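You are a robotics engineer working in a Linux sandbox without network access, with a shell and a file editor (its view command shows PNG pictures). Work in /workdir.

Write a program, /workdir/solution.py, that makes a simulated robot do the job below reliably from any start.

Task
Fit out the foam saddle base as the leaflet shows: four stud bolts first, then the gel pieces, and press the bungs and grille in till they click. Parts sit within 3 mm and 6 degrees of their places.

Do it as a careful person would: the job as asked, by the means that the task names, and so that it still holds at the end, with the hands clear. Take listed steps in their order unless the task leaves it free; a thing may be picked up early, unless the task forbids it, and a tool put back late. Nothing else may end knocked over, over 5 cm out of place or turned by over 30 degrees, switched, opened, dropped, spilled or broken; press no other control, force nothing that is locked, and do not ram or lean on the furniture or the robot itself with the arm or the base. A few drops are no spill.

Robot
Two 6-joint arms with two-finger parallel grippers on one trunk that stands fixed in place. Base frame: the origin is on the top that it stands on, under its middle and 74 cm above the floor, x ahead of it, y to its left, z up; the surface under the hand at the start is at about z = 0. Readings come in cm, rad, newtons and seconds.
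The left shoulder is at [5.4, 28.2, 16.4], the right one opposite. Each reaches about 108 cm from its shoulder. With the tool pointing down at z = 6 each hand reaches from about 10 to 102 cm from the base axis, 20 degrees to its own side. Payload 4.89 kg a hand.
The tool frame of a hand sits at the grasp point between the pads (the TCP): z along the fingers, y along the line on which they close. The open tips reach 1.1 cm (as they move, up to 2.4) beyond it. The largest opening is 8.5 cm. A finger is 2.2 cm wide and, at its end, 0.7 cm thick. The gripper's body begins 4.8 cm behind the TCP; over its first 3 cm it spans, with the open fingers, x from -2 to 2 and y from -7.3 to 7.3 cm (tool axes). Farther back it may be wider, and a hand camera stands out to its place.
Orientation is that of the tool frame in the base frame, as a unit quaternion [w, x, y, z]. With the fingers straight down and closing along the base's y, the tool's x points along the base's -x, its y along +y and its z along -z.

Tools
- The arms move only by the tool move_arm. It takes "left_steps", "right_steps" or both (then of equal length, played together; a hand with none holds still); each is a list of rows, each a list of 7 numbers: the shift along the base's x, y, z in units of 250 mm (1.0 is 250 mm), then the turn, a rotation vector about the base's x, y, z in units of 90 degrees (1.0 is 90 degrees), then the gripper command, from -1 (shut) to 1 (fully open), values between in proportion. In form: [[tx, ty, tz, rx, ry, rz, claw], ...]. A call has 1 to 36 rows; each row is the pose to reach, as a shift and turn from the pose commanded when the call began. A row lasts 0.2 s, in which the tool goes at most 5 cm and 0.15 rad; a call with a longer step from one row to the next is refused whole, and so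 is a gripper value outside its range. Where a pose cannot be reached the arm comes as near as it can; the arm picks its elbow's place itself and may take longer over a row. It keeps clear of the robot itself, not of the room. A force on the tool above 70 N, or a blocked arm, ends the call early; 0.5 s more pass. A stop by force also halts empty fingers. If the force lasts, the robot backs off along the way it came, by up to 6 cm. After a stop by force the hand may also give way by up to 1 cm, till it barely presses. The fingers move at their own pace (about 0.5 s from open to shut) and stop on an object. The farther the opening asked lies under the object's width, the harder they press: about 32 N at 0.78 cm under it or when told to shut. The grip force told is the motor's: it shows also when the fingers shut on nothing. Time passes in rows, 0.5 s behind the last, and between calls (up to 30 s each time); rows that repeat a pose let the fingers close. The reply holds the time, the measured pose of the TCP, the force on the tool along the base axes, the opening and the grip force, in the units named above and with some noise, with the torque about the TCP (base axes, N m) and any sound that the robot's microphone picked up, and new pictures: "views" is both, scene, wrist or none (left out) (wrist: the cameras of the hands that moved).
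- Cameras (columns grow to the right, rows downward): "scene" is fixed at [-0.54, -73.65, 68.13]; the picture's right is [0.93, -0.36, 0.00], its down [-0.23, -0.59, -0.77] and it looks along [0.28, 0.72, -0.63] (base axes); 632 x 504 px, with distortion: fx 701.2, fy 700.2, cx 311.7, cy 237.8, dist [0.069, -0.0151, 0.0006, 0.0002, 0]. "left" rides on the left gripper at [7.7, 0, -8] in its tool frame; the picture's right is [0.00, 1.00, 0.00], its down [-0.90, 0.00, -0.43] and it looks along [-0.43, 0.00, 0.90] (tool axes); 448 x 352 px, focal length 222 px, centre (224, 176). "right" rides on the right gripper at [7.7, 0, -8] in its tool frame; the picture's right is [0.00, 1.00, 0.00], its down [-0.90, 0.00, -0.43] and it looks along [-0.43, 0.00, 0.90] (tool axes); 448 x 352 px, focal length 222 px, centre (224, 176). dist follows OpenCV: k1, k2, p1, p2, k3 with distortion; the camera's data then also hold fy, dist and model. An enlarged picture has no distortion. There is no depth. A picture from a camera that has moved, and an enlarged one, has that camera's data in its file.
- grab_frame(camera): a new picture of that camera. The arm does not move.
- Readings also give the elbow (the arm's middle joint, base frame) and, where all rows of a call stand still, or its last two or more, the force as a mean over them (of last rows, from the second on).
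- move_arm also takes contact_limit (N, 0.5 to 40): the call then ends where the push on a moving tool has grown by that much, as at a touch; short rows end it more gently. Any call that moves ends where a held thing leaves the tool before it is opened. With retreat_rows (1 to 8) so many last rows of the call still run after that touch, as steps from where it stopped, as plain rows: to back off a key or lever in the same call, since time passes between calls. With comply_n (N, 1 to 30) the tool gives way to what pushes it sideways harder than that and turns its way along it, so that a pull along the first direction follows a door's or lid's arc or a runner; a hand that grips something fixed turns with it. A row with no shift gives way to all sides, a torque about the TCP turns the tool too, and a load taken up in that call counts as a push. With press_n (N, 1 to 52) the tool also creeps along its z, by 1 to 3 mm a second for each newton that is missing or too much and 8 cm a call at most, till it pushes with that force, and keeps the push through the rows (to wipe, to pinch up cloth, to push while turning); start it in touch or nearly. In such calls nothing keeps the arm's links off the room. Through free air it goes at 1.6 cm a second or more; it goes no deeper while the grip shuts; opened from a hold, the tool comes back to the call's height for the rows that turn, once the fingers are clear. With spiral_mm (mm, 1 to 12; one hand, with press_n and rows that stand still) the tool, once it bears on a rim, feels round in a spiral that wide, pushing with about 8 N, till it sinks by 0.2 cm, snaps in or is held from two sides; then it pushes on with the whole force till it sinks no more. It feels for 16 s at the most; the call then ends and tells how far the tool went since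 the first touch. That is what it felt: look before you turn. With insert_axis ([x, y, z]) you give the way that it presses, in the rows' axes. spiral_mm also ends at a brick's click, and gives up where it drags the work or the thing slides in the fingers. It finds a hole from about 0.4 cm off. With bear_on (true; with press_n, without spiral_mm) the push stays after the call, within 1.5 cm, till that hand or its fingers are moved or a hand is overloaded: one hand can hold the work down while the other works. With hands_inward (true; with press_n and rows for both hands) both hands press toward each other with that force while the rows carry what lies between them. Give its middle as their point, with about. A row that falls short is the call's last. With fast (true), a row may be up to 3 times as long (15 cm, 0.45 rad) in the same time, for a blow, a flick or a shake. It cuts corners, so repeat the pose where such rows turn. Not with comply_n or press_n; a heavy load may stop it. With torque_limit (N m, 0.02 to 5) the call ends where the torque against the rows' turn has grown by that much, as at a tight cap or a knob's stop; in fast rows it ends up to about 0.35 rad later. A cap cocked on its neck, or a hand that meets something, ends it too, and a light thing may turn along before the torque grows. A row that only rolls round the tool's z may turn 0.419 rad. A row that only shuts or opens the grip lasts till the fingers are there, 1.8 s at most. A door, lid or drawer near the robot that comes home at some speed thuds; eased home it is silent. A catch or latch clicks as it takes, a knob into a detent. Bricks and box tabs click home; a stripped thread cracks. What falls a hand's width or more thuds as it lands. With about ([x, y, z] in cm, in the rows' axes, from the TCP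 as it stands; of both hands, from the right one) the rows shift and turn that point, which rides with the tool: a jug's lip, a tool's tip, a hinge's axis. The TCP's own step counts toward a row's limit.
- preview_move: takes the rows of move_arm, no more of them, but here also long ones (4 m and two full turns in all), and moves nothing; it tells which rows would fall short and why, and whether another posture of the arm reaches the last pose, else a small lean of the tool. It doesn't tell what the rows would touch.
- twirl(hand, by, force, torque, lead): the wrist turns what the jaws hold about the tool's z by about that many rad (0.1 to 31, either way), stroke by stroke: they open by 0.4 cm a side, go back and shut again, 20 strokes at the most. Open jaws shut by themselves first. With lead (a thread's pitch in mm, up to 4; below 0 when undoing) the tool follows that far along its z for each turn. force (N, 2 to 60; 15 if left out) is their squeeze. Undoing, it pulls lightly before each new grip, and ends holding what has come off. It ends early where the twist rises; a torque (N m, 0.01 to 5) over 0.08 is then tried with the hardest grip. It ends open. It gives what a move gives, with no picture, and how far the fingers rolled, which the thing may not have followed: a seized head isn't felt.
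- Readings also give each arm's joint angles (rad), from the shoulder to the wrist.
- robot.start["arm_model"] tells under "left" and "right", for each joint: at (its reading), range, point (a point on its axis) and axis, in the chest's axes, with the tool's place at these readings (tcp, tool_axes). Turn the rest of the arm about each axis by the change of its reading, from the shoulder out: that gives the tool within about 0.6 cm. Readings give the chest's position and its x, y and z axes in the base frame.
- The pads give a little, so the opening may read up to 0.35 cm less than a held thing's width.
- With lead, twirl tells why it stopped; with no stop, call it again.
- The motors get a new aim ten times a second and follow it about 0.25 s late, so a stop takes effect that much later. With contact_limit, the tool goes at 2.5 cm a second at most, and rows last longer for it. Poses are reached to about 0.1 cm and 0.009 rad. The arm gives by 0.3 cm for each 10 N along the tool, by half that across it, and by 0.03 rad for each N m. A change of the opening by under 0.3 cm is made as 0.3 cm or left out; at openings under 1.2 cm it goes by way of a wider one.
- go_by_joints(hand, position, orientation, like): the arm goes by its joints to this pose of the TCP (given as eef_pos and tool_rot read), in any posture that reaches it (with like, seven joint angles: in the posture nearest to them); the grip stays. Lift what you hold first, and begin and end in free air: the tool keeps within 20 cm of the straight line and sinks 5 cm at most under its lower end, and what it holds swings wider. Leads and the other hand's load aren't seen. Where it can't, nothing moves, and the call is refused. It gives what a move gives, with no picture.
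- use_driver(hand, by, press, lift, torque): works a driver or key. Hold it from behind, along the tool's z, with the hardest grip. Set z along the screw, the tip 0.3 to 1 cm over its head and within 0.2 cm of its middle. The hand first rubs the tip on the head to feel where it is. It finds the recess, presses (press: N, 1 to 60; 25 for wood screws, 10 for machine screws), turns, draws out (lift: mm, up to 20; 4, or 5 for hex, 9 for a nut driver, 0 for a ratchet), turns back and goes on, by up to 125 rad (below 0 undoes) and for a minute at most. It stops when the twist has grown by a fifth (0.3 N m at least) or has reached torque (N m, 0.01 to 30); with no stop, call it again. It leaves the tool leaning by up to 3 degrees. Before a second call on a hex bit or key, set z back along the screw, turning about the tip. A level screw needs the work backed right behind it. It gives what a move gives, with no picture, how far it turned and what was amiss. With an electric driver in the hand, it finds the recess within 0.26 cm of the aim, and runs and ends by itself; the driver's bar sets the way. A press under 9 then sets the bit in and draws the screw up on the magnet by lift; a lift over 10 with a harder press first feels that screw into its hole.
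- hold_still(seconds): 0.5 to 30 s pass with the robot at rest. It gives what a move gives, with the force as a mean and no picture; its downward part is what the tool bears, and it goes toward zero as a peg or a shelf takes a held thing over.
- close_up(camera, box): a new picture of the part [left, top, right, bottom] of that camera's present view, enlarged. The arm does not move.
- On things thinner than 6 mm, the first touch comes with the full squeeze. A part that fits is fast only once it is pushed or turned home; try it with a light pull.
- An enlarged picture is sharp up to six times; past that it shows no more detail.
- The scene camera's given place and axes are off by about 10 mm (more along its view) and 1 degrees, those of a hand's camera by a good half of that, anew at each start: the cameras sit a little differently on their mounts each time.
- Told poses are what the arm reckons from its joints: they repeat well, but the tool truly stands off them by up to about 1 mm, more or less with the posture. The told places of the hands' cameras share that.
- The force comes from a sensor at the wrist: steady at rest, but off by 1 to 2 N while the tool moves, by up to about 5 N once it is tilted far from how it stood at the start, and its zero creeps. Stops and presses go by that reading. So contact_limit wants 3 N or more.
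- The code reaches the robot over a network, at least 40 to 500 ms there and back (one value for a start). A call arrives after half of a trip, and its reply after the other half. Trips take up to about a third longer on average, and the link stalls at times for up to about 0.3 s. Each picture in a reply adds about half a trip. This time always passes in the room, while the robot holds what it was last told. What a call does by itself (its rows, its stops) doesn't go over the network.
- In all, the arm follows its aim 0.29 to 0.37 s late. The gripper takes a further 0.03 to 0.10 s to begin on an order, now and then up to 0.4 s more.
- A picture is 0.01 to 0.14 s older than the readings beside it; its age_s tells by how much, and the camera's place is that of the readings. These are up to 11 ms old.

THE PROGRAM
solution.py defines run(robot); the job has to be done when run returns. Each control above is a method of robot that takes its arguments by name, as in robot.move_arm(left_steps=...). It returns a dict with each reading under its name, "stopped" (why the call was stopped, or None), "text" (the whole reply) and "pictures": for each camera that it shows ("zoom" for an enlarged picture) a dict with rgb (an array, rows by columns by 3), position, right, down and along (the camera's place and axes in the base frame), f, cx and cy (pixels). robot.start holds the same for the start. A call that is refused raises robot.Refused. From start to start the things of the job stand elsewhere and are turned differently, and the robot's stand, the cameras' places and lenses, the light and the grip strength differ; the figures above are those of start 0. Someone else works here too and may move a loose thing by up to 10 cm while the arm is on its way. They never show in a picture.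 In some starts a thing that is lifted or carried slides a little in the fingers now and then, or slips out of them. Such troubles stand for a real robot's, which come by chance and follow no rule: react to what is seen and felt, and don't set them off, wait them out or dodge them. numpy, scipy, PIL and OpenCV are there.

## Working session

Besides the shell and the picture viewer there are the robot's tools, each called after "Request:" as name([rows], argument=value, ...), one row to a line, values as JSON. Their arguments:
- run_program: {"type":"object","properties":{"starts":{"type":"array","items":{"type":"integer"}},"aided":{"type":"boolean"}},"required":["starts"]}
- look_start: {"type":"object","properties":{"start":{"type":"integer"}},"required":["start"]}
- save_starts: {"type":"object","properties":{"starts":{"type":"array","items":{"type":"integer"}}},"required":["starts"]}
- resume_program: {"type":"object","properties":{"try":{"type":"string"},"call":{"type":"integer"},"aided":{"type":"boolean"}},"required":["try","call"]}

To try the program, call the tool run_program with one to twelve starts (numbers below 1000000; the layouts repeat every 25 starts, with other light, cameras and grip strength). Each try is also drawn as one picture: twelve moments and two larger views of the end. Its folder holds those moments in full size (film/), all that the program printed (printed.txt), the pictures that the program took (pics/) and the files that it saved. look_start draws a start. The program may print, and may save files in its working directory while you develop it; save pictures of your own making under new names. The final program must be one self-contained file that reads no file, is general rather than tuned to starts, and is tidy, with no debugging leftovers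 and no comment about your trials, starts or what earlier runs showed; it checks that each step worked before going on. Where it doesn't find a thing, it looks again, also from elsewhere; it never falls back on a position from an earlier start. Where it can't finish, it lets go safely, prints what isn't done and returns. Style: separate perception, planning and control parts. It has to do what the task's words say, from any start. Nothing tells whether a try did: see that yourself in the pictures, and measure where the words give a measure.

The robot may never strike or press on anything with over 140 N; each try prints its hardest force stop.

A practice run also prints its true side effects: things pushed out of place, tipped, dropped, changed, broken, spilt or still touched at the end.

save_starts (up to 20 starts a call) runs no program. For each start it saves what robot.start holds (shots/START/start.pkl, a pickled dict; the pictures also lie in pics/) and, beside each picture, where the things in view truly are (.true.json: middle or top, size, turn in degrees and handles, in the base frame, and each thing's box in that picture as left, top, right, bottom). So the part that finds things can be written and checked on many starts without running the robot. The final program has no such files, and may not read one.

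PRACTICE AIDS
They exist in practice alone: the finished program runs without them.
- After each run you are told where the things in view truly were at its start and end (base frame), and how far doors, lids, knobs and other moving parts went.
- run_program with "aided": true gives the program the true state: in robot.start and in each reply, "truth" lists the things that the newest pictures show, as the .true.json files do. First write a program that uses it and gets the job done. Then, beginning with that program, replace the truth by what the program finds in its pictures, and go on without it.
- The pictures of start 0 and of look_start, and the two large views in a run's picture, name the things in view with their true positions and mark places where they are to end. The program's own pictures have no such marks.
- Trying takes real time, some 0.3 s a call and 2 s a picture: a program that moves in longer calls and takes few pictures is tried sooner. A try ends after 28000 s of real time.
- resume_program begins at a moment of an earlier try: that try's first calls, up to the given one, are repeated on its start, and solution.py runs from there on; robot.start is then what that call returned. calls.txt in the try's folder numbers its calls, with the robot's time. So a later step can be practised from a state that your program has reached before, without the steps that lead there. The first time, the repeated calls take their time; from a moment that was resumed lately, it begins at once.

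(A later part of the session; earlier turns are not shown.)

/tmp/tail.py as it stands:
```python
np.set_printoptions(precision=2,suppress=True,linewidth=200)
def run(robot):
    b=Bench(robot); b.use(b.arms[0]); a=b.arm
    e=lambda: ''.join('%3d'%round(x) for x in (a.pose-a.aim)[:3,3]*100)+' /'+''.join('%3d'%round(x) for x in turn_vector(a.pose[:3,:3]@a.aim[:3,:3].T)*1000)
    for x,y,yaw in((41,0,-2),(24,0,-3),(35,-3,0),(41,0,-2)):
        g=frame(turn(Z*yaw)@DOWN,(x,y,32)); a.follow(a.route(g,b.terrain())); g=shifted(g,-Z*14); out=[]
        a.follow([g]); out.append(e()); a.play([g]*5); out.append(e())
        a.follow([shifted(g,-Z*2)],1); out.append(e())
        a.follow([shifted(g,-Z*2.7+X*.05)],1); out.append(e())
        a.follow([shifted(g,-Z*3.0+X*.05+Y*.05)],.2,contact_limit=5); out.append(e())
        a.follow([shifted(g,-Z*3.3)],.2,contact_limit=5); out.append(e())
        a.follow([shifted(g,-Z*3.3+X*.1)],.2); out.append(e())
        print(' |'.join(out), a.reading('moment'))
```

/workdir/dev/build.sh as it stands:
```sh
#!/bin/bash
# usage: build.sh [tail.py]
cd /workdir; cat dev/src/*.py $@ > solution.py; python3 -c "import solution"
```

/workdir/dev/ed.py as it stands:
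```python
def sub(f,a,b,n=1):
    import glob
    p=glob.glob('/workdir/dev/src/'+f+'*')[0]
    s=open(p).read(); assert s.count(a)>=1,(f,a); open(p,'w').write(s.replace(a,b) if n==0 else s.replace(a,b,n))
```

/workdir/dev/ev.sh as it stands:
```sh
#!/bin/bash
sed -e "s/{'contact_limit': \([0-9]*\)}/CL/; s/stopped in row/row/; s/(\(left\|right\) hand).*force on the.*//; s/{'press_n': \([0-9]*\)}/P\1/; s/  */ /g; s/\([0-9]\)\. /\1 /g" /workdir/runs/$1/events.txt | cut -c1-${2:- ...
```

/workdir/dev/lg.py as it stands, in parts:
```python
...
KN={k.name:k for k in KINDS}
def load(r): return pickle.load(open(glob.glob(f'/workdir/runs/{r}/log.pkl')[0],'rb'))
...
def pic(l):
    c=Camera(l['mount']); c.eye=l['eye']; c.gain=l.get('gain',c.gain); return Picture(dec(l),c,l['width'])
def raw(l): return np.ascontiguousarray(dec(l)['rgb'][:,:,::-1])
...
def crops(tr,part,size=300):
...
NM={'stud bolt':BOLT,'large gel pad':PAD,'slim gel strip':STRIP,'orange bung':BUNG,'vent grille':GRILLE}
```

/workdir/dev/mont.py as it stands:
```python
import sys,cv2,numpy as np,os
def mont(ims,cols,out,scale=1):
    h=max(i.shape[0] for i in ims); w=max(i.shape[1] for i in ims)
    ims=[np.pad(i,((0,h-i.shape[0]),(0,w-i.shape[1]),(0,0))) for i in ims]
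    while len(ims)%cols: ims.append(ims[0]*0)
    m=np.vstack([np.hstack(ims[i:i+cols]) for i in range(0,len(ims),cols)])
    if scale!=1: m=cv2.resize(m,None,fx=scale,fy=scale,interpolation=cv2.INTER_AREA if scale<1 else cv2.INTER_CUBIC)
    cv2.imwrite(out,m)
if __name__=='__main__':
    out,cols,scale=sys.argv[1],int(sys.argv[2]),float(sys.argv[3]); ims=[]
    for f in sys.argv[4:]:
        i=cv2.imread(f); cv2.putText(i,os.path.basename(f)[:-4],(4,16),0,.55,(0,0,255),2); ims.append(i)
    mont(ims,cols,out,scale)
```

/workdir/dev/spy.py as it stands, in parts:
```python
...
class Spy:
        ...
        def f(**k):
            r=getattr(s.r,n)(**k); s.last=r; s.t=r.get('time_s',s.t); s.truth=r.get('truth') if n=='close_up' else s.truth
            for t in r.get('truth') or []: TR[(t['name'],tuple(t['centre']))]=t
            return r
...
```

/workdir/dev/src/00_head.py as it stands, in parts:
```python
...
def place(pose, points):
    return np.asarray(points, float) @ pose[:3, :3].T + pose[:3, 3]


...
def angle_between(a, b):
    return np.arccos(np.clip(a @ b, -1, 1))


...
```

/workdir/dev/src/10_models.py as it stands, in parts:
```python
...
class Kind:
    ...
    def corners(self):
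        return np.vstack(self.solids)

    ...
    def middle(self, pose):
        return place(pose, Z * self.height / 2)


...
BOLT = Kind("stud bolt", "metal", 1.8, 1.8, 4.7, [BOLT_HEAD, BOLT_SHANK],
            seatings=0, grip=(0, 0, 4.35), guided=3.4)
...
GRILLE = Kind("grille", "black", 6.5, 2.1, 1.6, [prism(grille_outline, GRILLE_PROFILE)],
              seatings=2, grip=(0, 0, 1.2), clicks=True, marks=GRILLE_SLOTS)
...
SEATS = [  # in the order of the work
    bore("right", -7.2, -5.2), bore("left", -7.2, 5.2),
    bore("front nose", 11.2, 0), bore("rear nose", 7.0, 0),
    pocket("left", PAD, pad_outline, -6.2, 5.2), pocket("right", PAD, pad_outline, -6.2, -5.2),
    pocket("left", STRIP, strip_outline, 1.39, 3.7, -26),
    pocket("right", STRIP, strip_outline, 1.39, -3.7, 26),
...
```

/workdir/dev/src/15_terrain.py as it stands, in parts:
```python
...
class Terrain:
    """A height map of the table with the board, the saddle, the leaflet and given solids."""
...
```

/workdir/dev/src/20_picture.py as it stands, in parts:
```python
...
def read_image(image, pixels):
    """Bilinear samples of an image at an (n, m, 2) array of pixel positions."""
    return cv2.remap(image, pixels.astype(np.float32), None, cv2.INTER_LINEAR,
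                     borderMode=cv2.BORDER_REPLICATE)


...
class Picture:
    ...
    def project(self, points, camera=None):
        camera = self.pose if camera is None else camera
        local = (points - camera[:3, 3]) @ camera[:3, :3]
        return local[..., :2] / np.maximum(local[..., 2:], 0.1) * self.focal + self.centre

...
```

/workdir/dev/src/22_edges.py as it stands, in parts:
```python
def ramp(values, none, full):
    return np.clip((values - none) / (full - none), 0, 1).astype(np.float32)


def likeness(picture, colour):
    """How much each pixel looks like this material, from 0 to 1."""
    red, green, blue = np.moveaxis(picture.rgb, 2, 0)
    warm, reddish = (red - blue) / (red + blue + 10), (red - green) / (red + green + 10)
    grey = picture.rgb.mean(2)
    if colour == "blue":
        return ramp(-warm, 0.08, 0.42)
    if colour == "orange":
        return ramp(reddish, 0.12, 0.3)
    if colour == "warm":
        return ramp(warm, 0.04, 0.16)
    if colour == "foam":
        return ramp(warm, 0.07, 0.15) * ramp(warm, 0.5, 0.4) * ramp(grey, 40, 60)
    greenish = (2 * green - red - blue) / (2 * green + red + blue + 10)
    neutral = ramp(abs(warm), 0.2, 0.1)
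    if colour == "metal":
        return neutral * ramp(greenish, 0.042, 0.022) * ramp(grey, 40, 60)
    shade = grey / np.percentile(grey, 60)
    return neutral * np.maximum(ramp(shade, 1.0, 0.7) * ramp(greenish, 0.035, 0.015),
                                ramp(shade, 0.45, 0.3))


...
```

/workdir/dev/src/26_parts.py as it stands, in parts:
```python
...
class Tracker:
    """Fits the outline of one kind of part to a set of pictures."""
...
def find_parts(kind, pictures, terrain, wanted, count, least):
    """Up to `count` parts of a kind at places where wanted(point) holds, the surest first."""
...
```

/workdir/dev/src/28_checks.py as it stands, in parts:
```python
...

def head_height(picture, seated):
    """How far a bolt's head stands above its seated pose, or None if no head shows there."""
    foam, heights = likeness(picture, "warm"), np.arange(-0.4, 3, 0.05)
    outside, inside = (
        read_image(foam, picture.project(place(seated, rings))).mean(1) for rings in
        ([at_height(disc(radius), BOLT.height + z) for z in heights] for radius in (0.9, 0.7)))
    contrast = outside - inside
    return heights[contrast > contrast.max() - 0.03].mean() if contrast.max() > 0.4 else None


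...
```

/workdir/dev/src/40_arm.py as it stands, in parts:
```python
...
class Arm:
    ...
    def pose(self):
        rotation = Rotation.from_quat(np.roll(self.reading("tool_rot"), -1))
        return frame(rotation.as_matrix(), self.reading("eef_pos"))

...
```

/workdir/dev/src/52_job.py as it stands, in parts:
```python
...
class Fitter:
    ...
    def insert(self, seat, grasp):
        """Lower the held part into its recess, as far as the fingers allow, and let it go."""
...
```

Request:
run_program(starts=[0,2,3,4,13,17], aided=true)

```text
start 0: the program ran to its end; ended at 1221 s after 744 calls; force stops 0; side effects: none; picture: runs/016_start0/film.png
truly, at the start (base frame, cm): stud bolt middle [24.2, 14.9, 3.6], turned -42.0 degrees; stud bolt middle [29.0, 19.0, 3.6], turned -90.0 degrees; stud bolt middle [29.0, 24.0, 3.6], turned -90.0 degrees; large gel pad middle [20.2, -18.3, 2.0], turned 19.0 degrees; large gel pad middle [33.0, -33.8, 1.4], turned -41.0 degrees; slim gel strip middle [44.8, -14.9, 2.0], turned 158.0 degrees; slim gel strip middle [36.8, -24.6, 2.0], turned 178.0 degrees; orange bung middle [36.5, 17.0, 2.0], turned -90.0 degrees; orange bung middle [34.1, 21.5, 2.0], turned -148.0 degrees; vent grille middle [45.0, 17.0, 2.0], turned -75.0 degrees; gel leaflet middle [63.0, 0.0, 13.3], turned -90.0 degrees; foam saddle base middle [36.2, 0.0, 5.2], turned -90.0 degrees; gel work board middle [35.5, 0.0, 2.3], turned -90.0 degrees; yellow cloth middle [37.6, 48.2, 1.8], its own corners [[26.0, 44.4, 0.1], [35.1, 47.7, 0.1], [49.4, 57.6, 0.1], [38.7, 43.6, 5.5]], 21% lying open
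truly, at the end (base frame, cm): large gel pad middle [28.5, -5.5, 7.3], turned -88.0 degrees; large gel pad middle [28.1, 4.9, 7.3], turned -88.0 degrees; slim gel strip middle [35.7, 3.7, 7.3], turned 67.0 degrees; slim gel strip middle [36.0, -3.8, 7.3], turned 118.0 degrees; orange bung middle [45.7, 0.3, 7.3], turned -27.0 degrees; orange bung middle [41.5, 0.2, 7.3], turned -29.0 degrees; vent grille middle [30.6, -0.2, 7.3], turned -88.0 degrees
vent grille: the grille is no longer where it was; looking again
vent grille: the saddle base is not where it was; looking again
vent grille: the left hand cannot get at the grille; looking again
Stopped: the vent grille could not be fitted
Not fitted: vent grille
t 1221 cpu 91 pics 187 previews [45, 194]

start 2: the program ran to its end; ended at 968 s after 431 calls; force stops 0; side effects: none; picture: runs/016_start2/film.png
truly, at the start (base frame, cm): stud bolt middle [17.4, 20.3, 3.6], turned -24.0 degrees; stud bolt middle [25.2, 21.0, 3.6], turned -79.0 degrees; stud bolt middle [24.0, 29.0, 3.6], turned -90.0 degrees; large gel pad middle [20.5, -12.0, 2.0], turned -70.0 degrees; large gel pad middle [15.0, -23.8, 2.0], turned -13.0 degrees; slim gel strip middle [41.8, -14.5, 2.0], turned -85.0 degrees; slim gel strip middle [31.7, -27.3, 1.6], turned -165.0 degrees; orange bung middle [31.5, 22.0, 2.0], turned -90.0 degrees; orange bung middle [37.9, 32.3, 2.0], turned -32.0 degrees; vent grille middle [40.0, 22.0, 2.0], turned -75.0 degrees; gel leaflet middle [57.9, 3.6, 13.3], turned -90.0 degrees; yellow cloth middle [32.6, 53.2, 1.8], its own corners [[21.0, 49.4, 0.1], [30.1, 52.7, 0.1], [44.4, 62.6, 0.1], [33.7, 48.6, 5.5]], 21% lying open; foam saddle base middle [31.2, 5.0, 5.2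], turned -90.0 degrees; gel work board middle [30.5, 5.0, 2.3], turned -90.0 degrees
truly, at the end (base frame, cm): stud bolt middle [27.8, -15.5, 1.8], turned 12.0 degrees; stud bolt middle [22.6, -0.1, 4.0], turned -62.0 degrees; stud bolt middle [41.0, 4.7, 4.0], turned 0.0 degrees; stud bolt middle [22.8, 10.3, 4.0], turned -173.0 degrees; large gel pad middle [20.5, -12.0, 2.0], turned -70.0 degrees; large gel pad middle [15.0, -23.8, 2.0], turned -13.0 degrees; slim gel strip middle [41.8, -14.5, 2.0], turned -85.0 degrees; slim gel strip middle [31.6, -27.4, 1.6], turned -165.0 degrees; orange bung middle [31.5, 22.0, 2.0], turned -90.0 degrees; orange bung middle [37.9, 32.3, 2.0], turned -32.0 degrees; vent grille middle [40.0, 22.0, 2.0], turned -75.0 degrees
front nose stud bolt: the stud bolt has slid too far in the fingers; looking again
front nose stud bolt: the stud bolt has slid too far in the fingers; looking again
front nose stud bolt: the stud bolt does not go in; looking again
front nose stud bolt: no stud bolt shows where one was seen; looking again
front nose stud bolt: the stud bolt is no longer where it was; looking again
front nose stud bolt: the stud bolt is no longer where it was; looking again
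front nose stud bolt: the stud bolt is no longer where it was; looking again
Stopped: the front nose stud bolt could not be fitted
Not fitted: front nose stud bolt, rear nose stud bolt, left large gel pad, right large gel pad, left slim gel strip, right slim gel strip, front bung, rear bung, vent grille
t 968 cpu 256 pics 103 previews [39, 106]

start 3: the program ran to its end; ended at 1143 s after 729 calls; force stops 0; side effects: none; picture: runs/016_start3/film.png
truly, at the start (base frame, cm): stud bolt middle [20.8, 19.0, 3.6], turned -113.0 degrees; stud bolt middle [18.9, 24.2, 2.4], turned 89.0 degrees; stud bolt middle [29.1, 15.2, 3.6], turned 140.0 degrees; stud bolt middle [29.0, 24.0, 3.6], turned -90.0 degrees; large gel pad middle [27.3, -33.6, 1.4], turned 61.0 degrees; slim gel strip middle [40.9, -16.2, 2.0], turned 26.0 degrees; slim gel strip middle [37.0, -22.0, 2.0], turned -102.0 degrees; orange bung middle [37.3, 16.0, 2.0], turned -118.0 degrees; orange bung middle [38.5, 32.7, 0.8], turned 78.0 degrees; vent grille middle [43.5, 17.0, 2.0], turned 16.0 degrees; foam saddle base middle [36.2, 0.0, 5.2], turned -90.0 degrees; gel leaflet middle [63.5, 4.6, 13.3], turned -90.0 degrees; gel work board middle [35.5, 0.0, 2.3], turned -90.0 degrees; yellow cloth middle [37.6, 48.2, 1.8], its own corners [[26.0, 44.4, 0.1], [35.1, 47.7, 0.1], [49.4, 57.6, 0.1], [38.7, 43.6, 5.5]], 21% lying open
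truly, at the end (base frame, cm): large gel pad middle [28.9, -5.1, 7.3], turned -91.0 degrees; large gel pad middle [28.8, 5.4, 7.3], turned -91.0 degrees; slim gel strip middle [36.5, -3.6, 7.3], turned 116.0 degrees; slim gel strip middle [36.5, 3.8, 7.3], turned -116.0 degrees; orange bung middle [46.3, 0.1, 7.3], turned -51.0 degrees; orange bung middle [42.1, 0.1, 7.3], turned 124.0 degrees; vent grille middle [31.2, 0.1, 7.3], turned -90.0 degrees
vent grille: the saddle base is not where it was; looking again
vent grille: the left hand cannot get at the grille; looking again
vent grille: the right hand cannot get at the grille; looking again
Stopped: the vent grille could not be fitted
Not fitted: vent grille
t 1143 cpu 151 pics 186 previews [27, 194]

start 4: the program ran to its end; ended at 990 s after 671 calls; force stops 0; side effects: none; picture: runs/016_start4/film.png
truly, at the start (base frame, cm): stud bolt middle [24.0, 19.0, 3.6], turned -90.0 degrees; stud bolt middle [19.9, 21.6, 3.6], turned -121.0 degrees; stud bolt middle [29.6, 16.1, 3.6], turned -104.0 degrees; stud bolt middle [29.0, 24.0, 3.6], turned -90.0 degrees; large gel pad middle [22.8, -15.5, 2.0], turned 67.0 degrees; large gel pad middle [18.9, -30.1, 1.9], turned -109.0 degrees; slim gel strip middle [44.2, -19.7, 2.0], turned -91.0 degrees; slim gel strip middle [36.7, -26.1, 2.0], turned 27.0 degrees; orange bung middle [36.5, 17.0, 2.0], turned -90.0 degrees; orange bung middle [39.9, 24.9, 2.0], turned 117.0 degrees; vent grille middle [47.3, 17.0, 2.0], turned -79.0 degrees; gel leaflet middle [63.0, 0.0, 13.3], turned -90.0 degrees; yellow cloth middle [37.6, 48.2, 1.8], its own corners [[26.0, 44.4, 0.1], [35.1, 47.7, 0.1], [49.4, 57.6, 0.1], [38.7, 43.6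, 5.5]], 21% lying open; foam saddle base middle [36.2, 0.0, 5.2], turned -90.0 degrees; gel work board middle [35.5, 0.0, 2.3], turned -90.0 degrees
truly, at the end (base frame, cm): large gel pad middle [43.5, -12.8, 6.6], turned -150.0 degrees; large gel pad middle [34.8, -18.6, 6.7], turned -146.0 degrees; slim gel strip middle [40.2, -23.9, 5.7], turned -120.0 degrees; slim gel strip middle [46.4, -19.8, 5.7], turned 8.0 degrees; orange bung middle [46.5, -26.8, 6.7], turned 35.0 degrees; orange bung middle [48.9, -30.0, 6.7], turned -57.0 degrees; vent grille middle [40.6, -18.7, 6.7], turned -150.0 degrees
left stud bolt: the part slipped out of the fingers; looking again
front bung: the part slipped out of the fingers; looking again
vent grille: the saddle base is not where it was; looking again
vent grille: the part slipped out of the fingers; looking again
vent grille: the saddle base is not where it was; looking again
Stopped: the right arm has no free way
Not fitted: vent grille
t 990 cpu 99 pics 159 previews [44, 164]

start 13: the program ran to its end; ended at 692 s after 359 calls; force stops 0; side effects: none; picture: runs/016_start13/film.png
truly, at the start (base frame, cm): stud bolt middle [24.0, 19.0, 3.6], turned -90.0 degrees; stud bolt middle [19.2, 23.5, 1.4], turned -95.0 degrees; stud bolt middle [29.0, 19.0, 3.6], turned -90.0 degrees; stud bolt middle [29.0, 24.0, 3.6], turned -90.0 degrees; large gel pad middle [25.5, -17.0, 2.0], turned -70.0 degrees; large gel pad middle [29.3, -31.7, 1.8], turned -78.0 degrees; slim gel strip middle [42.1, -16.2, 2.0], turned -156.0 degrees; slim gel strip middle [37.0, -22.0, 2.0], turned -102.0 degrees; orange bung middle [36.5, 17.0, 2.0], turned -90.0 degrees; orange bung middle [47.8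, 27.5, 2.0], turned 97.0 degrees; vent grille middle [40.9, 18.5, 2.0], turned -173.0 degrees; foam saddle base middle [36.2, 0.0, 5.2], turned -90.0 degrees; yellow cloth middle [37.6, 48.2, 1.8], its own corners [[26.0, 44.4, 0.1], [35.1, 47.7, 0.1], [49.4, 57.6, 0.1], [38.7, 43.6, 5.5]], 21% lying open; gel leaflet middle [63.3, 11.4, 13.3], turned -91.0 degrees; gel work board middle [35.5, 0.0, 2.3], turned -90.0 degrees
truly, at the end (base frame, cm): stud bolt middle [27.7, -5.2, 4.0], turned -121.0 degrees; stud bolt middle [19.2, 23.5, 1.4], turned -95.0 degrees; stud bolt middle [46.1, 0.0, 4.0], turned -36.0 degrees; stud bolt middle [27.7, 5.3, 4.0], turned -166.0 degrees; large gel pad middle [25.5, -17.0, 2.0], turned -70.0 degrees; large gel pad middle [29.3, -31.7, 1.8], turned -78.0 degrees; slim gel strip middle [42.1, -16.2, 2.0], turned -156.0 degrees; slim gel strip middle [37.0, -22.0, 2.0], turned -102.0 degrees; orange bung middle [36.5, 17.0, 2.0], turned -90.0 degrees; orange bung middle [47.8, 27.5, 2.0], turned 97.0 degrees; vent grille middle [40.9, 18.5, 2.0], turned -173.0 degrees
rear nose stud bolt: the right hand cannot get at the stud bolt; looking again
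rear nose stud bolt: the right hand cannot get at the stud bolt; looking again
rear nose stud bolt: the right hand cannot get at the stud bolt; looking again
rear nose stud bolt: the right hand cannot get at the stud bolt; looking again
rear nose stud bolt: the right hand cannot get at the stud bolt; looking again
rear nose stud bolt: the right hand cannot get at the stud bolt; looking again
rear nose stud bolt: the right hand cannot get at the stud bolt; looking again
Stopped: the rear nose stud bolt could not be fitted
Not fitted: rear nose stud bolt, left large gel pad, right large gel pad, left slim gel strip, right slim gel strip, front bung, rear bung, vent grille
t 692 cpu 289 pics 94 previews [18, 105]

start 17: the program ran to its end; ended at 1167 s after 648 calls; force stops 0; side effects: none; picture: runs/016_start17/film.png
truly, at the start (base frame, cm): stud bolt middle [20.1, 21.4, 3.6], turned -33.0 degrees; stud bolt middle [29.3, 15.5, 3.6], turned 164.0 degrees; stud bolt middle [29.0, 24.0, 3.6], turned -90.0 degrees; large gel pad middle [16.7, -9.3, 1.4], turned -56.0 degrees; large gel pad middle [25.6, -30.3, 2.0], turned -29.0 degrees; slim gel strip middle [38.0, -16.6, 2.0], turned -170.0 degrees; slim gel strip middle [37.0, -33.6, 1.0], turned -70.0 degrees; orange bung middle [36.5, 17.0, 2.0], turned -90.0 degrees; orange bung middle [38.7, 23.8, 2.0], turned -161.0 degrees; vent grille middle [45.0, 17.0, 2.0], turned -75.0 degrees; gel leaflet middle [63.0, 0.0, 13.3], turned -90.0 degrees; foam saddle base middle [36.2, 0.0, 5.2], turned -90.0 degrees; gel work board middle [35.5, 0.0, 2.3], turned -90.0 degrees; yellow cloth middle [37.6, 48.2, 1.8], its own corners [[26.0, 44.4, 0.1], [35.1, 47.7, 0.1], [49.4, 57.6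, 0.1], [38.7, 43.6, 5.5]], 21% lying open
truly, at the end (base frame, cm): stud bolt middle [42.5, 0.2, 4.0], turned -113.0 degrees; large gel pad middle [29.3, 5.1, 7.3], turned -89.0 degrees; large gel pad middle [29.4, -5.1, 7.3], turned -89.0 degrees; slim gel strip middle [36.9, 3.7, 7.3], turned -116.0 degrees; slim gel strip middle [36.9, -3.6, 7.3], turned -63.0 degrees; orange bung middle [40.9, -18.8, 2.0], turned 144.0 degrees; orange bung middle [46.7, 0.2, 7.3], turned -100.0 degrees; vent grille middle [45.0, 17.0, 2.0], turned -75.0 degrees
front bung: the bung did not go home; looking again
front bung: the bung has slid too far in the fingers; looking again
front bung: the bung has slid too far in the fingers; looking again
front bung: the right hand cannot get at the bung; looking again
front bung: the bung does not go in; looking again
front bung: the part slipped out of the fingers; looking again
Stopped: the front bung could not be fitted
Not fitted: front bung, rear bung, vent grille
t 1166 cpu 146 pics 152 previews [18, 158]
```

```bash
cd /workdir; dev/ev.sh 016_start4 230 | awk '/== vent/{p=1} p'; for s in 0 2 3 4 13 17; do dev/ev.sh 016_start$s 260 | grep SPIRAL | head -2; done
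```

```text
 707.8 107 == vent grille
 715.6 109 examine left [47.3 16.9 2 ] tilt 0 q1.08 err[-0 -0.14 -0.02] tilt0
 725.5 110 pick w2.13 lean0 cost0.00 
 728.9 111 held q0.87 [-0.07 -0.11 0.01] [ 0.8 -0.1 0 ] err[ 0 -0.13 -0.03] tilt1
 733.0 112 play CL dz0.39 z10.42 [-0 0 -0.] row 6 
 750.7 112 play SPIRAL dz-0.46 z9.96 [2 2 8.] the left tool went since the first touch: [-0.23, -0.54, 0.03]
 761.5 112 play CL dz0.50 z10.62 [-0 -0 1.] row 19 
 763.3 112 play P10 dz-0.03 z10.59 [-1 1 11.] 
 765.1 112 play P20 dz-0.12 z10.50 [-4 5 21.] heard: snap
 769.1 114 !! track_saddle the saddle base is not where it was
 782.2 118 stock [('ille', 31, -1, 7, 4, 1.05)]
 846.9 132 stock [('ille', 31, -1, 8, 2, 1.13)]
 862.0 134 examine right [30.6 -0.6 7.4] tilt 2 q0.86 err[-0.03 -0.08 0.11] tilt0
 873.3 135 pick w2.07 lean23 cost3.17 
 875.9 136 held q0.61 [-0.26 -0.03 -0.04] [-0.5 -4.4 0.6] err[ 0.17 -0.14 0.26] tilt13
 875.9 138 !! track_saddle the saddle base is not where it was
 878.3 138 !! play the part slipped out of the fingers
 888.3 141 stock [('ille', 31, -2, 8, 5, 0.9)]
 913.6 143 examine left [30.5 -2.4 8 ] tilt 12 q0.86 err[-0.02 -0.17 0.02] tilt11
 925.8 144 pick w2.13 lean12 cost1.50 
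 928.4 145 held q0.55 [-0.32 -0.1 -0.04] [-0.5 5.9 -1 ] err[ 0.17 -0.12 0.04] tilt2
 928.4 147 !! track_saddle the saddle base is not where it was
 933.3 147 play {} dz1.42 z9.07 [-4 2 27.] heard: pop, pop, pop
 935.0 147 play CL dz3.81 z8.46 [-0 -1 3.] row 6 
 938.8 147 set down [ 40.5 -19.1 2 ] 0
 953.4 151 stock [('ille', 40, -19, 7, 0, 0.53)]
 989.8 158 stock [('ille', 40, -19, 7, 0, 0.78)]
 989.8 158 !! fit the right arm has no free way
 583.5 84 play SPIRAL dz-0.51 z9.97 [0 0 1.] row 2 (right hand): it sank and bears a the right tool went since the first touch: [-0.27, 0.09, -0.5] stopped in row 2 (right hand): it sank and bears again, or is held from two sides; the commanded pose is now the
 728.6 105 play SPIRAL dz-0.42 z9.31 [-3 -3 8.] the right tool went since the first touch: [-0.77, -0.12, 0.0]
 267.6 35 play SPIRAL dz-0.24 z11.51 [ 2 -0 7.] the right tool went since the first touch: [-0.26, -0.07, -0.21]
 593.1 70 play SPIRAL dz-0.33 z12.21 [ 2 -1 7.] the left tool went since the first touch: [-0.23, 0.13, -0.31]
 443.8 69 play SPIRAL dz-0.26 z9.18 [2 2 7.] the left tool went since the first touch: [-0.12, -0.45, -0.06]
 626.1 97 play SPIRAL dz-0.49 z9.98 [-0 -2 2.] row 2 (left hand): it sank and bears ag the left tool went since the first touch: [0.15, 0.17, -0.51] stopped in row 2 (left hand): it sank and bears again, or is held from two sides; the commanded pose is now the
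 436.0 63 play SPIRAL dz-0.41 z9.65 [-1 -1 1.] row 2 (left hand): it sank and bears ag the left tool went since the first touch: [-0.31, 0.52, -0.22] stopped in row 2 (left hand): it sank and bears again, or is held from two sides; the commanded pose is now th
 666.5 91 play SPIRAL dz-0.46 z10.05 [1 1 1.] row 2 (right hand): it sank and bears a the right tool went since the first touch: [-0.22, -0.81, -0.48] stopped in row 2 (right hand): it sank and bears again, or is held from two sides; the commanded pose is now 
```

```bash
cd /workdir && dev/ev.sh 016_start2 170 | awk '/== front nose/{p=1} p' | cut -c1-130
```

```text
 288.2 39 == front nose stud bolt
 300.1 41 examine right [25.2 21.1 3.5] tilt 0 q0.54 err[ 0.03 0.1 -0.06] tilt0
 311.6 42 pick w1.80 lean0 cost0.00 
 316.1 43 held q0.76 [-0 0.09 0 ] [ 1.2 0.6 -0.2] err[0.03 0.12 0.01] tilt1
 332.3 46 seated False err[ 0 0.09 -0.05] tilt0
 346.2 49 stock [('bolt', 41, 5, 9, 168, 0.5)]
 379.2 51 examine right [17.5 20.4 3.6] tilt 0 q0.60 err[ 0.05 0.11 -0.04] tilt0
 390.2 52 pick w1.80 lean0 cost0.00 
 395.8 53 held q0.84 [ 0.04 0.1 -0.01] [ 1.6 0.6 -0.4] err[-0.01 0.1 -0.01] tilt1
 395.8 54 !! insert the stud bolt has slid too far in the fingers
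 412.0 54 set down [ 31.9 -16.8 3.6] 2
 422.9 57 stock [('bolt', 32, -17, 4, 0, 0.58), ('bolt', 28, -27, 1, 101, 0.22), (' pad', 20, -12, 2, 0, 0.71), ('trip', 42, -14, 
 454.4 59 examine right [ 32 -16.8 3.6] tilt 0 q0.54 err[ 0.11 0.07 -0.03] tilt0
 465.9 60 pick w1.80 lean0 cost0.00 
 473.6 61 held q0.80 [-0.02 0.09 -0.02] [ 1.6 0.6 -0.2] err[-0 0.07 -0.06] tilt1
 473.6 62 !! insert the stud bolt has slid too far in the fingers
 490.0 62 set down [ 31.9 -16.8 3.6] 2
 501.2 65 stock [('bolt', 32, -17, 4, 0, 0.61), ('bolt', 35, -27, 1, 67, 0.22), (' pad', 20, -12, 2, 1, 0.71), ('trip', 32, -27, 1
 554.3 67 examine left [ 32.1 -16.9 3.6] tilt 0 q0.63 err[ 0.16 -0.02 -0.02] tilt0
 565.5 68 pick w1.80 lean0 cost0.00 
 569.8 69 held q0.61 [-0.13 0.04 0.03] [1.2 0.2 0.1] err[ 0.12 0.04 -0.03] tilt1
 575.6 70 play CL dz2.47 z12.54 [0 0 1.] row 11 
 593.1 70 play SPIRAL dz-0.33 z12.21 [ 2 -1 7.] the left tool went since the first touch: [-0.23, 0.13, -0.31]
 596.0 71 held q0.69 [-0.06 0.04 -0.28] [ 1.8 -6.8 0 ] err[ 0.15 0.01 -0.03] tilt7
 602.8 72 play CL dz2.02 z12.22 [0 0 0.] row 12 
 620.2 72 play SPIRAL dz-0.20 z12.02 [2 1 6.] the left tool went since the first touch: [0.03, -0.28, -0.16]
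 623.3 73 held q0.72 [-0.05 0.03 -0.37] [ 1.3 -9.2 0.1] err[ 0.1 -0.02 -0.1 ] tilt9
 630.5 74 play CL dz1.83 z12.04 [ 0 -0 1.] row 13 
 647.9 74 play SPIRAL dz-0.19 z11.85 [3 0 7.] the left tool went since the first touch: [-0.02, -0.3, -0.18]
 651.0 75 held q0.53 [-0.1 0.02 -0.4 ] [ 2 -12.2 0.6] err[ 0.04 -0.15 -0.25] tilt13
 658.4 76 play CL dz1.55 z11.82 [ 1 -1 0.] row 13 
 675.8 76 play SPIRAL dz-0.30 z11.52 [-0 2 8.] the left tool went since the first touch: [-0.09, 0.14, -0.3]
 679.1 76 !! insert the stud bolt does not go in
 691.7 76 set down [ 29 -16.9 3.6] 2
 702.9 79 stock [('bolt', 28, -15, 2, 83, 0.33), ('bolt', 35, -26, 2, 86, 0.2), (' pad', 21, -12, 2, 1, 0.57), ('trip', 32, -27, 2
 732.2 81 !! examine no stud bolt shows where one was seen
 744.1 84 stock [('bolt', 28, -27, 1, 65, 0.22), (' pad', 21, -12, 2, 2, 0.57), ('trip', 32, -27, 2, 19, 0.78)]
 776.2 86 examine left [41.2 4.8 9 ] tilt 178 q0.39 err[0.22 0.09 4.97] tilt0
 788.1 87 !! pick the stud bolt is no longer where it was
 801.2 90 stock [('bolt', 41, 5, 9, 172, 0.44), ('bolt', 42, 9, 4, 0, 0.22)]
 851.3 92 examine right [41.1 4.8 8.6] tilt 176 q0.41 err[0.07 0.09 4.59] tilt0
 859.2 93 !! pick the stud bolt is no longer where it was
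 873.0 96 stock [('bolt', 41, 5, 9, 179, 0.48), ('bolt', 47, 15, 2, 103, 0.23)]
 911.5 98 examine right [41.3 5 8.6] tilt 173 q0.47 err[0.32 0.26 4.57] tilt0
 920.1 99 !! pick the stud bolt is no longer where it was
 932.8 102 stock [('bolt', 41, 5, 9, 176, 0.47), ('bolt', 42, 9, 4, 0, 0.22)]
 932.8 102 !! fit the front nose stud bolt could not be fitted
```

```bash
cd /workdir
dev/build.sh; cat > dev/t5.py <<'E'
from lg import *
ims=[]
for r in sys.argv[1:]:
    L=load(r); out=[]
    for i,l in enumerate(L):
        if l.get('seat',9)<4:
            p=pic(l); s=l['saddle']@SEATS[l['seat']].pose; h=head_height(p,s); out.append(h if h is None else round(float(h),2))
            if h is None or abs(h)>.15: ims.append(raw(l)[30:320,70:380])
    print(r,out)
if ims: mont(ims[:8],4,'/tmp/a.png')
E
python3 dev/t5.py 013_start{0,2,3,4} 016_start{0,2,3,4,13,17}
```

```text
013_start0 [-0.15, -0.0, -0.0, 0.12]
013_start2 [-0.1, -0.0, -0.05, -0.05]
013_start3 [-0.13, -0.08, 0.05, 0.2]
013_start4 [-0.05, -0.1, -0.03, -0.05]
016_start0 [0.02, -0.13, 0.02, 0.15]
016_start2 [-0.1, -0.0, None]
016_start3 [-0.0, -0.1, -0.0, 0.2]
016_start4 [0.02, -0.1, -0.03, -0.05]
016_start13 [-0.05, -0.1, -0.05]
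016_start17 [-0.13, -0.05, -0.15, -0.18]
```

View /tmp/a.png

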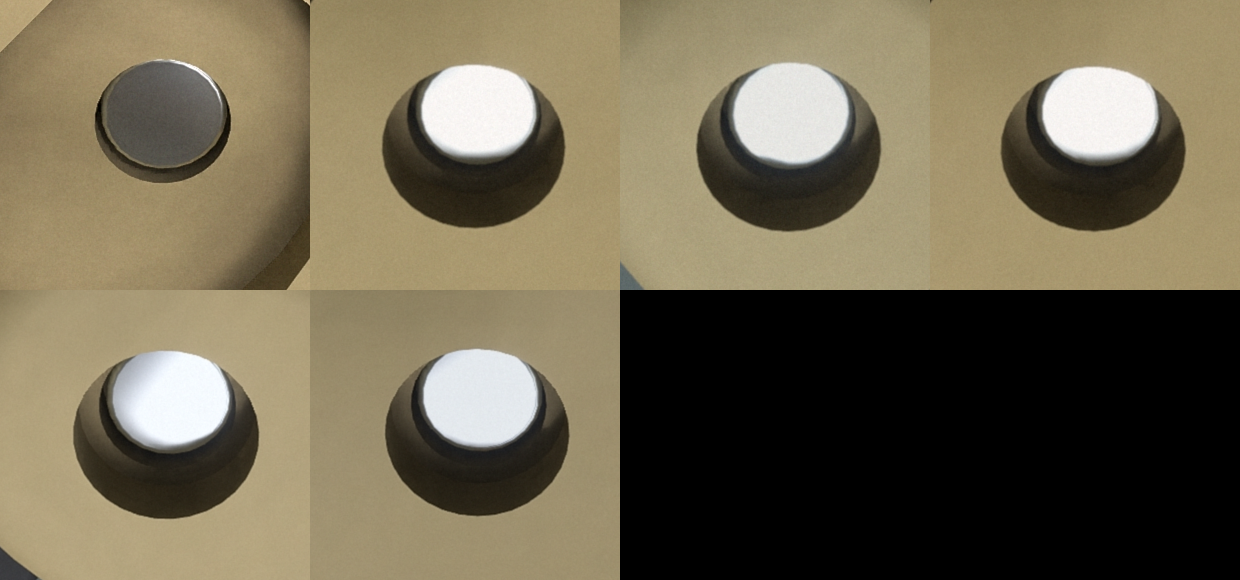

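```bash
cd /workdir && python3 - <<'E'
import sys,re; sys.path.insert(0,'/workdir/dev')
from ed import sub
s=open('dev/src/28_checks.py').read(); i=s.index('def head_height')
s=s[:i]+'''def top_cover(picture, kind, pose, lifts):
    """How much of a part's top shows in its colour, were it so much higher than the pose."""
    top = kind.corners[kind.corners[:, 2] == kind.height]
    points = np.vstack([top * (share, share, 1) for share in (0.3, 0.7, 0.9)])
    pixels = picture.project(place(pose, points + np.outer(lifts, Z)[:, None]))
    return read_image(likeness(picture, kind.colour), pixels).mean(1)


def is_seated(picture, seat, saddle):
    """Whether the picture shows a part in the seat, and a bolt sunk right in."""
    lifts = np.arange(0, 3.5 if seat.kind is BOLT else 0.1, 0.1)
    cover = top_cover(picture, seat.kind, saddle @ seat.pose, lifts)
    return cover.max() > 0.5 and lifts[cover.argmax()] < 0.45


'''
open('dev/src/28_checks.py','w').write(s)
sub('22','''    if colour == "warm":
        return ramp(warm, 0.04, 0.16)
''','')
E
dev/build.sh; cat > dev/t5.py <<'E'
from lg import *
lifts=np.arange(0,3.5,.1)
for r in sys.argv[1:]:
    L=load(r); out=[]; emp=[]; oth=[]
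    for i,l in enumerate(L):
        if 'seat' in l:
            p=pic(l); st=SEATS[l['seat']]; c=top_cover(p,st.kind,l['saddle']@st.pose,lifts)
            if st.kind is BOLT: out.append('%d@%d'%(100*c.max(),c.argmax()))
            else: oth.append(int(100*c[0]))
        if l['tag']=='track_saddle' and 'saddle' in l and L[i-1].get('kind')==BOLT.name and L[i-2]['tag']=='pick':
            st=min(SEATS[:4],key=lambda s:norm((l['saddle']@s.pose)[:2,3]-l['target'][:2])); p=pic(l)
            c=top_cover(p,BOLT,l['saddle']@st.pose,lifts[:5]); emp.append(int(100*c.max()))
            if st is SEATS[0]: emp.append('G%d'%(100*top_cover(p,GRILLE,l['saddle']@SEATS[-1].pose,[0])[0]))
    print(r,*out,'empty',*emp,'others',*oth)
E
python3 dev/t5.py 013_start{0,2,3,4} 016_start{0,2,3,4,13,17}; dev/ev.sh 016_start17 150 | awk '/== left slim/{p=1} p' | head -50;  dev/ev.sh 016_start13 150 | awk '/== rear/{p=1} p' | head -9
```

```text
013_start0 98@0 99@0 100@0 100@0 empty 0 G49 0 0 0 others 99 99 100
013_start2 95@0 99@0 100@0 100@0 empty 0 G42 0 0 0 others 98 99 100 99
013_start3 97@0 99@1 99@0 100@0 empty 0 G35 0 0 0 others 99
013_start4 98@0 99@0 100@0 100@0 empty 0 G53 0 0 0 others 99 99 100 100
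016_start0 96@0 97@0 99@0 100@0 empty 0 G46 0 0 0 others 99 99 100 100 100 100
016_start2 95@0 99@0 100@0 empty 0 G43 0 0 100 100 91 others
016_start3 98@0 99@0 99@0 100@0 empty 0 G35 0 0 0 others 99 99 100 99 100 100
016_start4 98@1 99@0 100@0 100@0 empty 0 G49 0 0 0 others 99 99 100 99 100 100
016_start13 99@0 100@0 100@0 empty 0 G44 0 0 others
016_start17 98@0 99@1 100@0 100@0 empty 0 G52 0 0 0 others 99 99 100 99
 459.5 66 == left slim gel strip
 470.1 68 examine left [ 38 -16.6 2 ] tilt 0 q0.78 err[-0.01 0.04 0.02] tilt0
 480.8 69 pick w1.89 lean0 cost0.00 
 484.7 70 held q0.89 [-0.15 0.03 -0.01] [-0.5 -0.3 0.1] err[ 0.04 0.03 -0.02] tilt0
 501.1 71 play CL dz0.34 z10.46 [0 0 1.] row 20 
 503.1 71 play P10 dz0.00 z10.46 [-2 2 9.] 
 507.6 73 seated True err[-0.01 -0.01 -0 ] tilt0
 507.6 73 == right slim gel strip
 530.1 75 examine right [ 37 -33.5 1 ] tilt 90 q0.79 err[0.01 0.15 0.01] tilt90
 543.8 76 pick w5.28 lean54 cost7.01 TURN
 560.3 76 set down [ 39.8 -18.5 2.3] 11
 572.3 79 stock [('trip', 40, -18, 2, 7, 0.62)]
 585.1 81 examine right [ 39.9 -18.5 2 ] tilt 0 q0.87 err[-0 0.14 0.03] tilt0
 595.8 82 pick w1.92 lean0 cost0.00 
 599.0 83 held q0.80 [0.03 0.11 0.01] [-0.1 -0 -0.6] err[-0.05 0.1 0.02] tilt1
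 615.3 84 play CL dz0.35 z10.48 [ 0 -0 0.] row 20 
 617.3 84 play P10 dz-0.01 z10.47 [-2 -2 10.] 
 621.9 86 seated True err[-0.07 0.07 0 ] tilt0
 621.9 86 == front bung
 632.0 88 examine right [38.7 23.9 2 ] tilt 1 q0.84 err[-0.01 0.09 -0.01] tilt0
 642.8 89 pick w2.37 lean0 cost0.00 
 646.8 90 held q0.88 [0.06 0.12 0 ] [ 0.2 -0 -0 ] err[-0.03 0.05 0.04] tilt1
 651.3 91 play CL dz0.52 z10.51 [-0 -1 -0.] row 5 
 666.5 91 play SPIRAL dz-0.46 z10.05 [1 1 1.] row 2 (right hand): it sank and bears a the right tool went since the first touch: [-0.22, -0.81, -0.48]
 679.7 91 play CL dz0.82 z10.94 [ 0 -0 -0.] row 18 
 681.7 91 play P10 dz-0.03 z10.91 [-2 -2 9.] 
 683.7 91 play P20 dz-0.07 z10.87 [-4 -3 21.] 
 685.7 91 play P30 dz-0.10 z10.84 [-6 -1 30.] 
 687.7 91 play P40 dz-0.16 z10.78 [-8 -3 40.] 
 689.9 91 !! press the bung did not go home
 700.6 94 stock [('bung', 46, 0, 8, 13, 0.74)]
 712.8 96 examine right [36.5 17.1 2 ] tilt 1 q0.85 err[-0.02 0.1 -0.01] tilt0
 723.8 97 pick w2.30 lean0 cost0.00 
 727.2 98 held q0.93 [ 0.05 0.11 -0.01] [ 0 -0 -0.4] err[-0.07 0.09 -0.06] tilt1
 727.2 100 !! insert the bung has slid too far in the fingers
 740.8 100 set down [ 39.8 -19.2 2 ] 0
 751.9 103 stock [('bung', 40, -19, 2, 2, 0.84)]
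 763.0 105 examine right [ 39.9 -19.2 2 ] tilt 0 q0.87 err[-0.04 0.09 0.02] tilt0
 774.2 106 pick w2.30 lean0 cost0.00 
 779.8 107 held q0.93 [0.04 0.12 0.01] [-0.3 0.2 -0.1] err[-0.12 0.07 -0.05] tilt1
 782.6 108 play {} dz0.32 z11.28 [ 1 -2 6.] heard: snap
 784.0 108 play CL dz1.26 z11.25 [ 0 -1 0.] row 4 
 801.4 108 play SPIRAL dz-0.03 z11.22 [-1 2 6.] the right tool went since the first touch: [0.29, 0.0, -0.02]
 803.8 109 held q0.90 [0.03 0.12 0.01] [ 0.1 0.2 -0.4] err[-0 0.15 -0.03] tilt1
 803.8 111 !! insert the bung has slid too far in the fingers
 818.4 111 set down [ 40.3 -19.1 2 ] 0
 829.2 114 stock [('bung', 40, -19, 2, 0, 0.81)]
 843.3 116 examine right [46.4 -0.2 7.3] tilt 0 q0.53 err[-0.01 0.13 -0.02] tilt0
 843.3 116 !! pick the right hand cannot get at the bung
 857.0 119 stock [('bung', 46, 0, 7, 19, 0.71)]
 306.1 44 == rear nose stud bolt
 382.7 58 stock [('bolt', 19, 23, 1, 82, 0.33), (' pad', 29, -32, 2, 24, 0.79), (' pad', 25, -17, 2, 6, 0.63), ('trip', 37, -22, 2, 3, 0.73), ('trip',
 444.6 60 examine right [19.3 23.5 1.5] tilt 103 q0.42 err[ 0.09 -0.02 0.08] tilt105
 444.6 60 !! pick the right hand cannot get at the stud bolt
 463.6 63 stock [('bolt', 19, 24, 1, 90, 0.31)]
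 481.8 65 examine right [19.2 23.5 1.4] tilt 104 q0.43 err[ 0.03 -0.02 0.04] tilt105
 481.8 65 !! pick the right hand cannot get at the stud bolt
 498.1 68 stock [('bolt', 19, 24, 1, 78, 0.29)]
 518.0 70 examine right [19.2 23.5 1.4] tilt 104 q0.47 err[0.04 0.03 0.02] tilt105
```

```bash
cd /workdir && cat > dev/t6.py <<'E'
from lg import *
# examine again: run:index pairs
ims=[]
for a in sys.argv[1:]:
    r,i=a.split(':'); i=int(i); L=load(r); l=L[i]; P=[pic(x) for x in L[i-1:i+1]]; k=KN[l['kind']]; ter=Terrain(l['saddle']); t=time.time()
    F=find_parts(k,P,ter,lambda p:norm((p-l['target'])[:2])<3,3,.1)
    T=min([t for t in l['truth'] or [] if NM.get(t['name']) is k],key=lambda t:norm(l['target']-t['centre']),default=None)
    print(a,'%.1fs'%(time.time()-t),T and (T['centre'],T['tilt']),[(f.middle.round(2),round(np.degrees(angle_between(f.pose[:3,2],Z))),round(float(f.quality),2)) for f in F])
    ims+=crops(Tracker(k,P,ter),F[0],340) if F else [raw(x)[:340,50:390] for x in L[i-1:i+1]]
mont(ims,4,'/tmp/a.png')
E
python3 dev/t6.py 016_start2:81 016_start13:60 016_start2:86 016_start2:98
```

```text
016_start2:81 0.5s ([27.8, -15.5, 1.8], 81) [(array([ 28.03, -15.43,   1.94]), 84, 0.26)]
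016_start13:60 3.0s ([19.2, 23.5, 1.4], 105) [(array([19.29, 23.48,  1.48]), 103, 0.42), (array([19.28, 20.78,  1.27]), 89, 0.28), (array([20.77, 21.69,  5.98]), 178, 0.11)]
016_start2:86 5.2s ([41.0, 4.7, 4.0], 0) [(array([41.22,  4.79,  8.97]), 178, 0.39)]
016_start2:98 4.4s ([41.0, 4.7, 4.0], 0) [(array([41.32,  4.96,  8.57]), 173, 0.47)]
```

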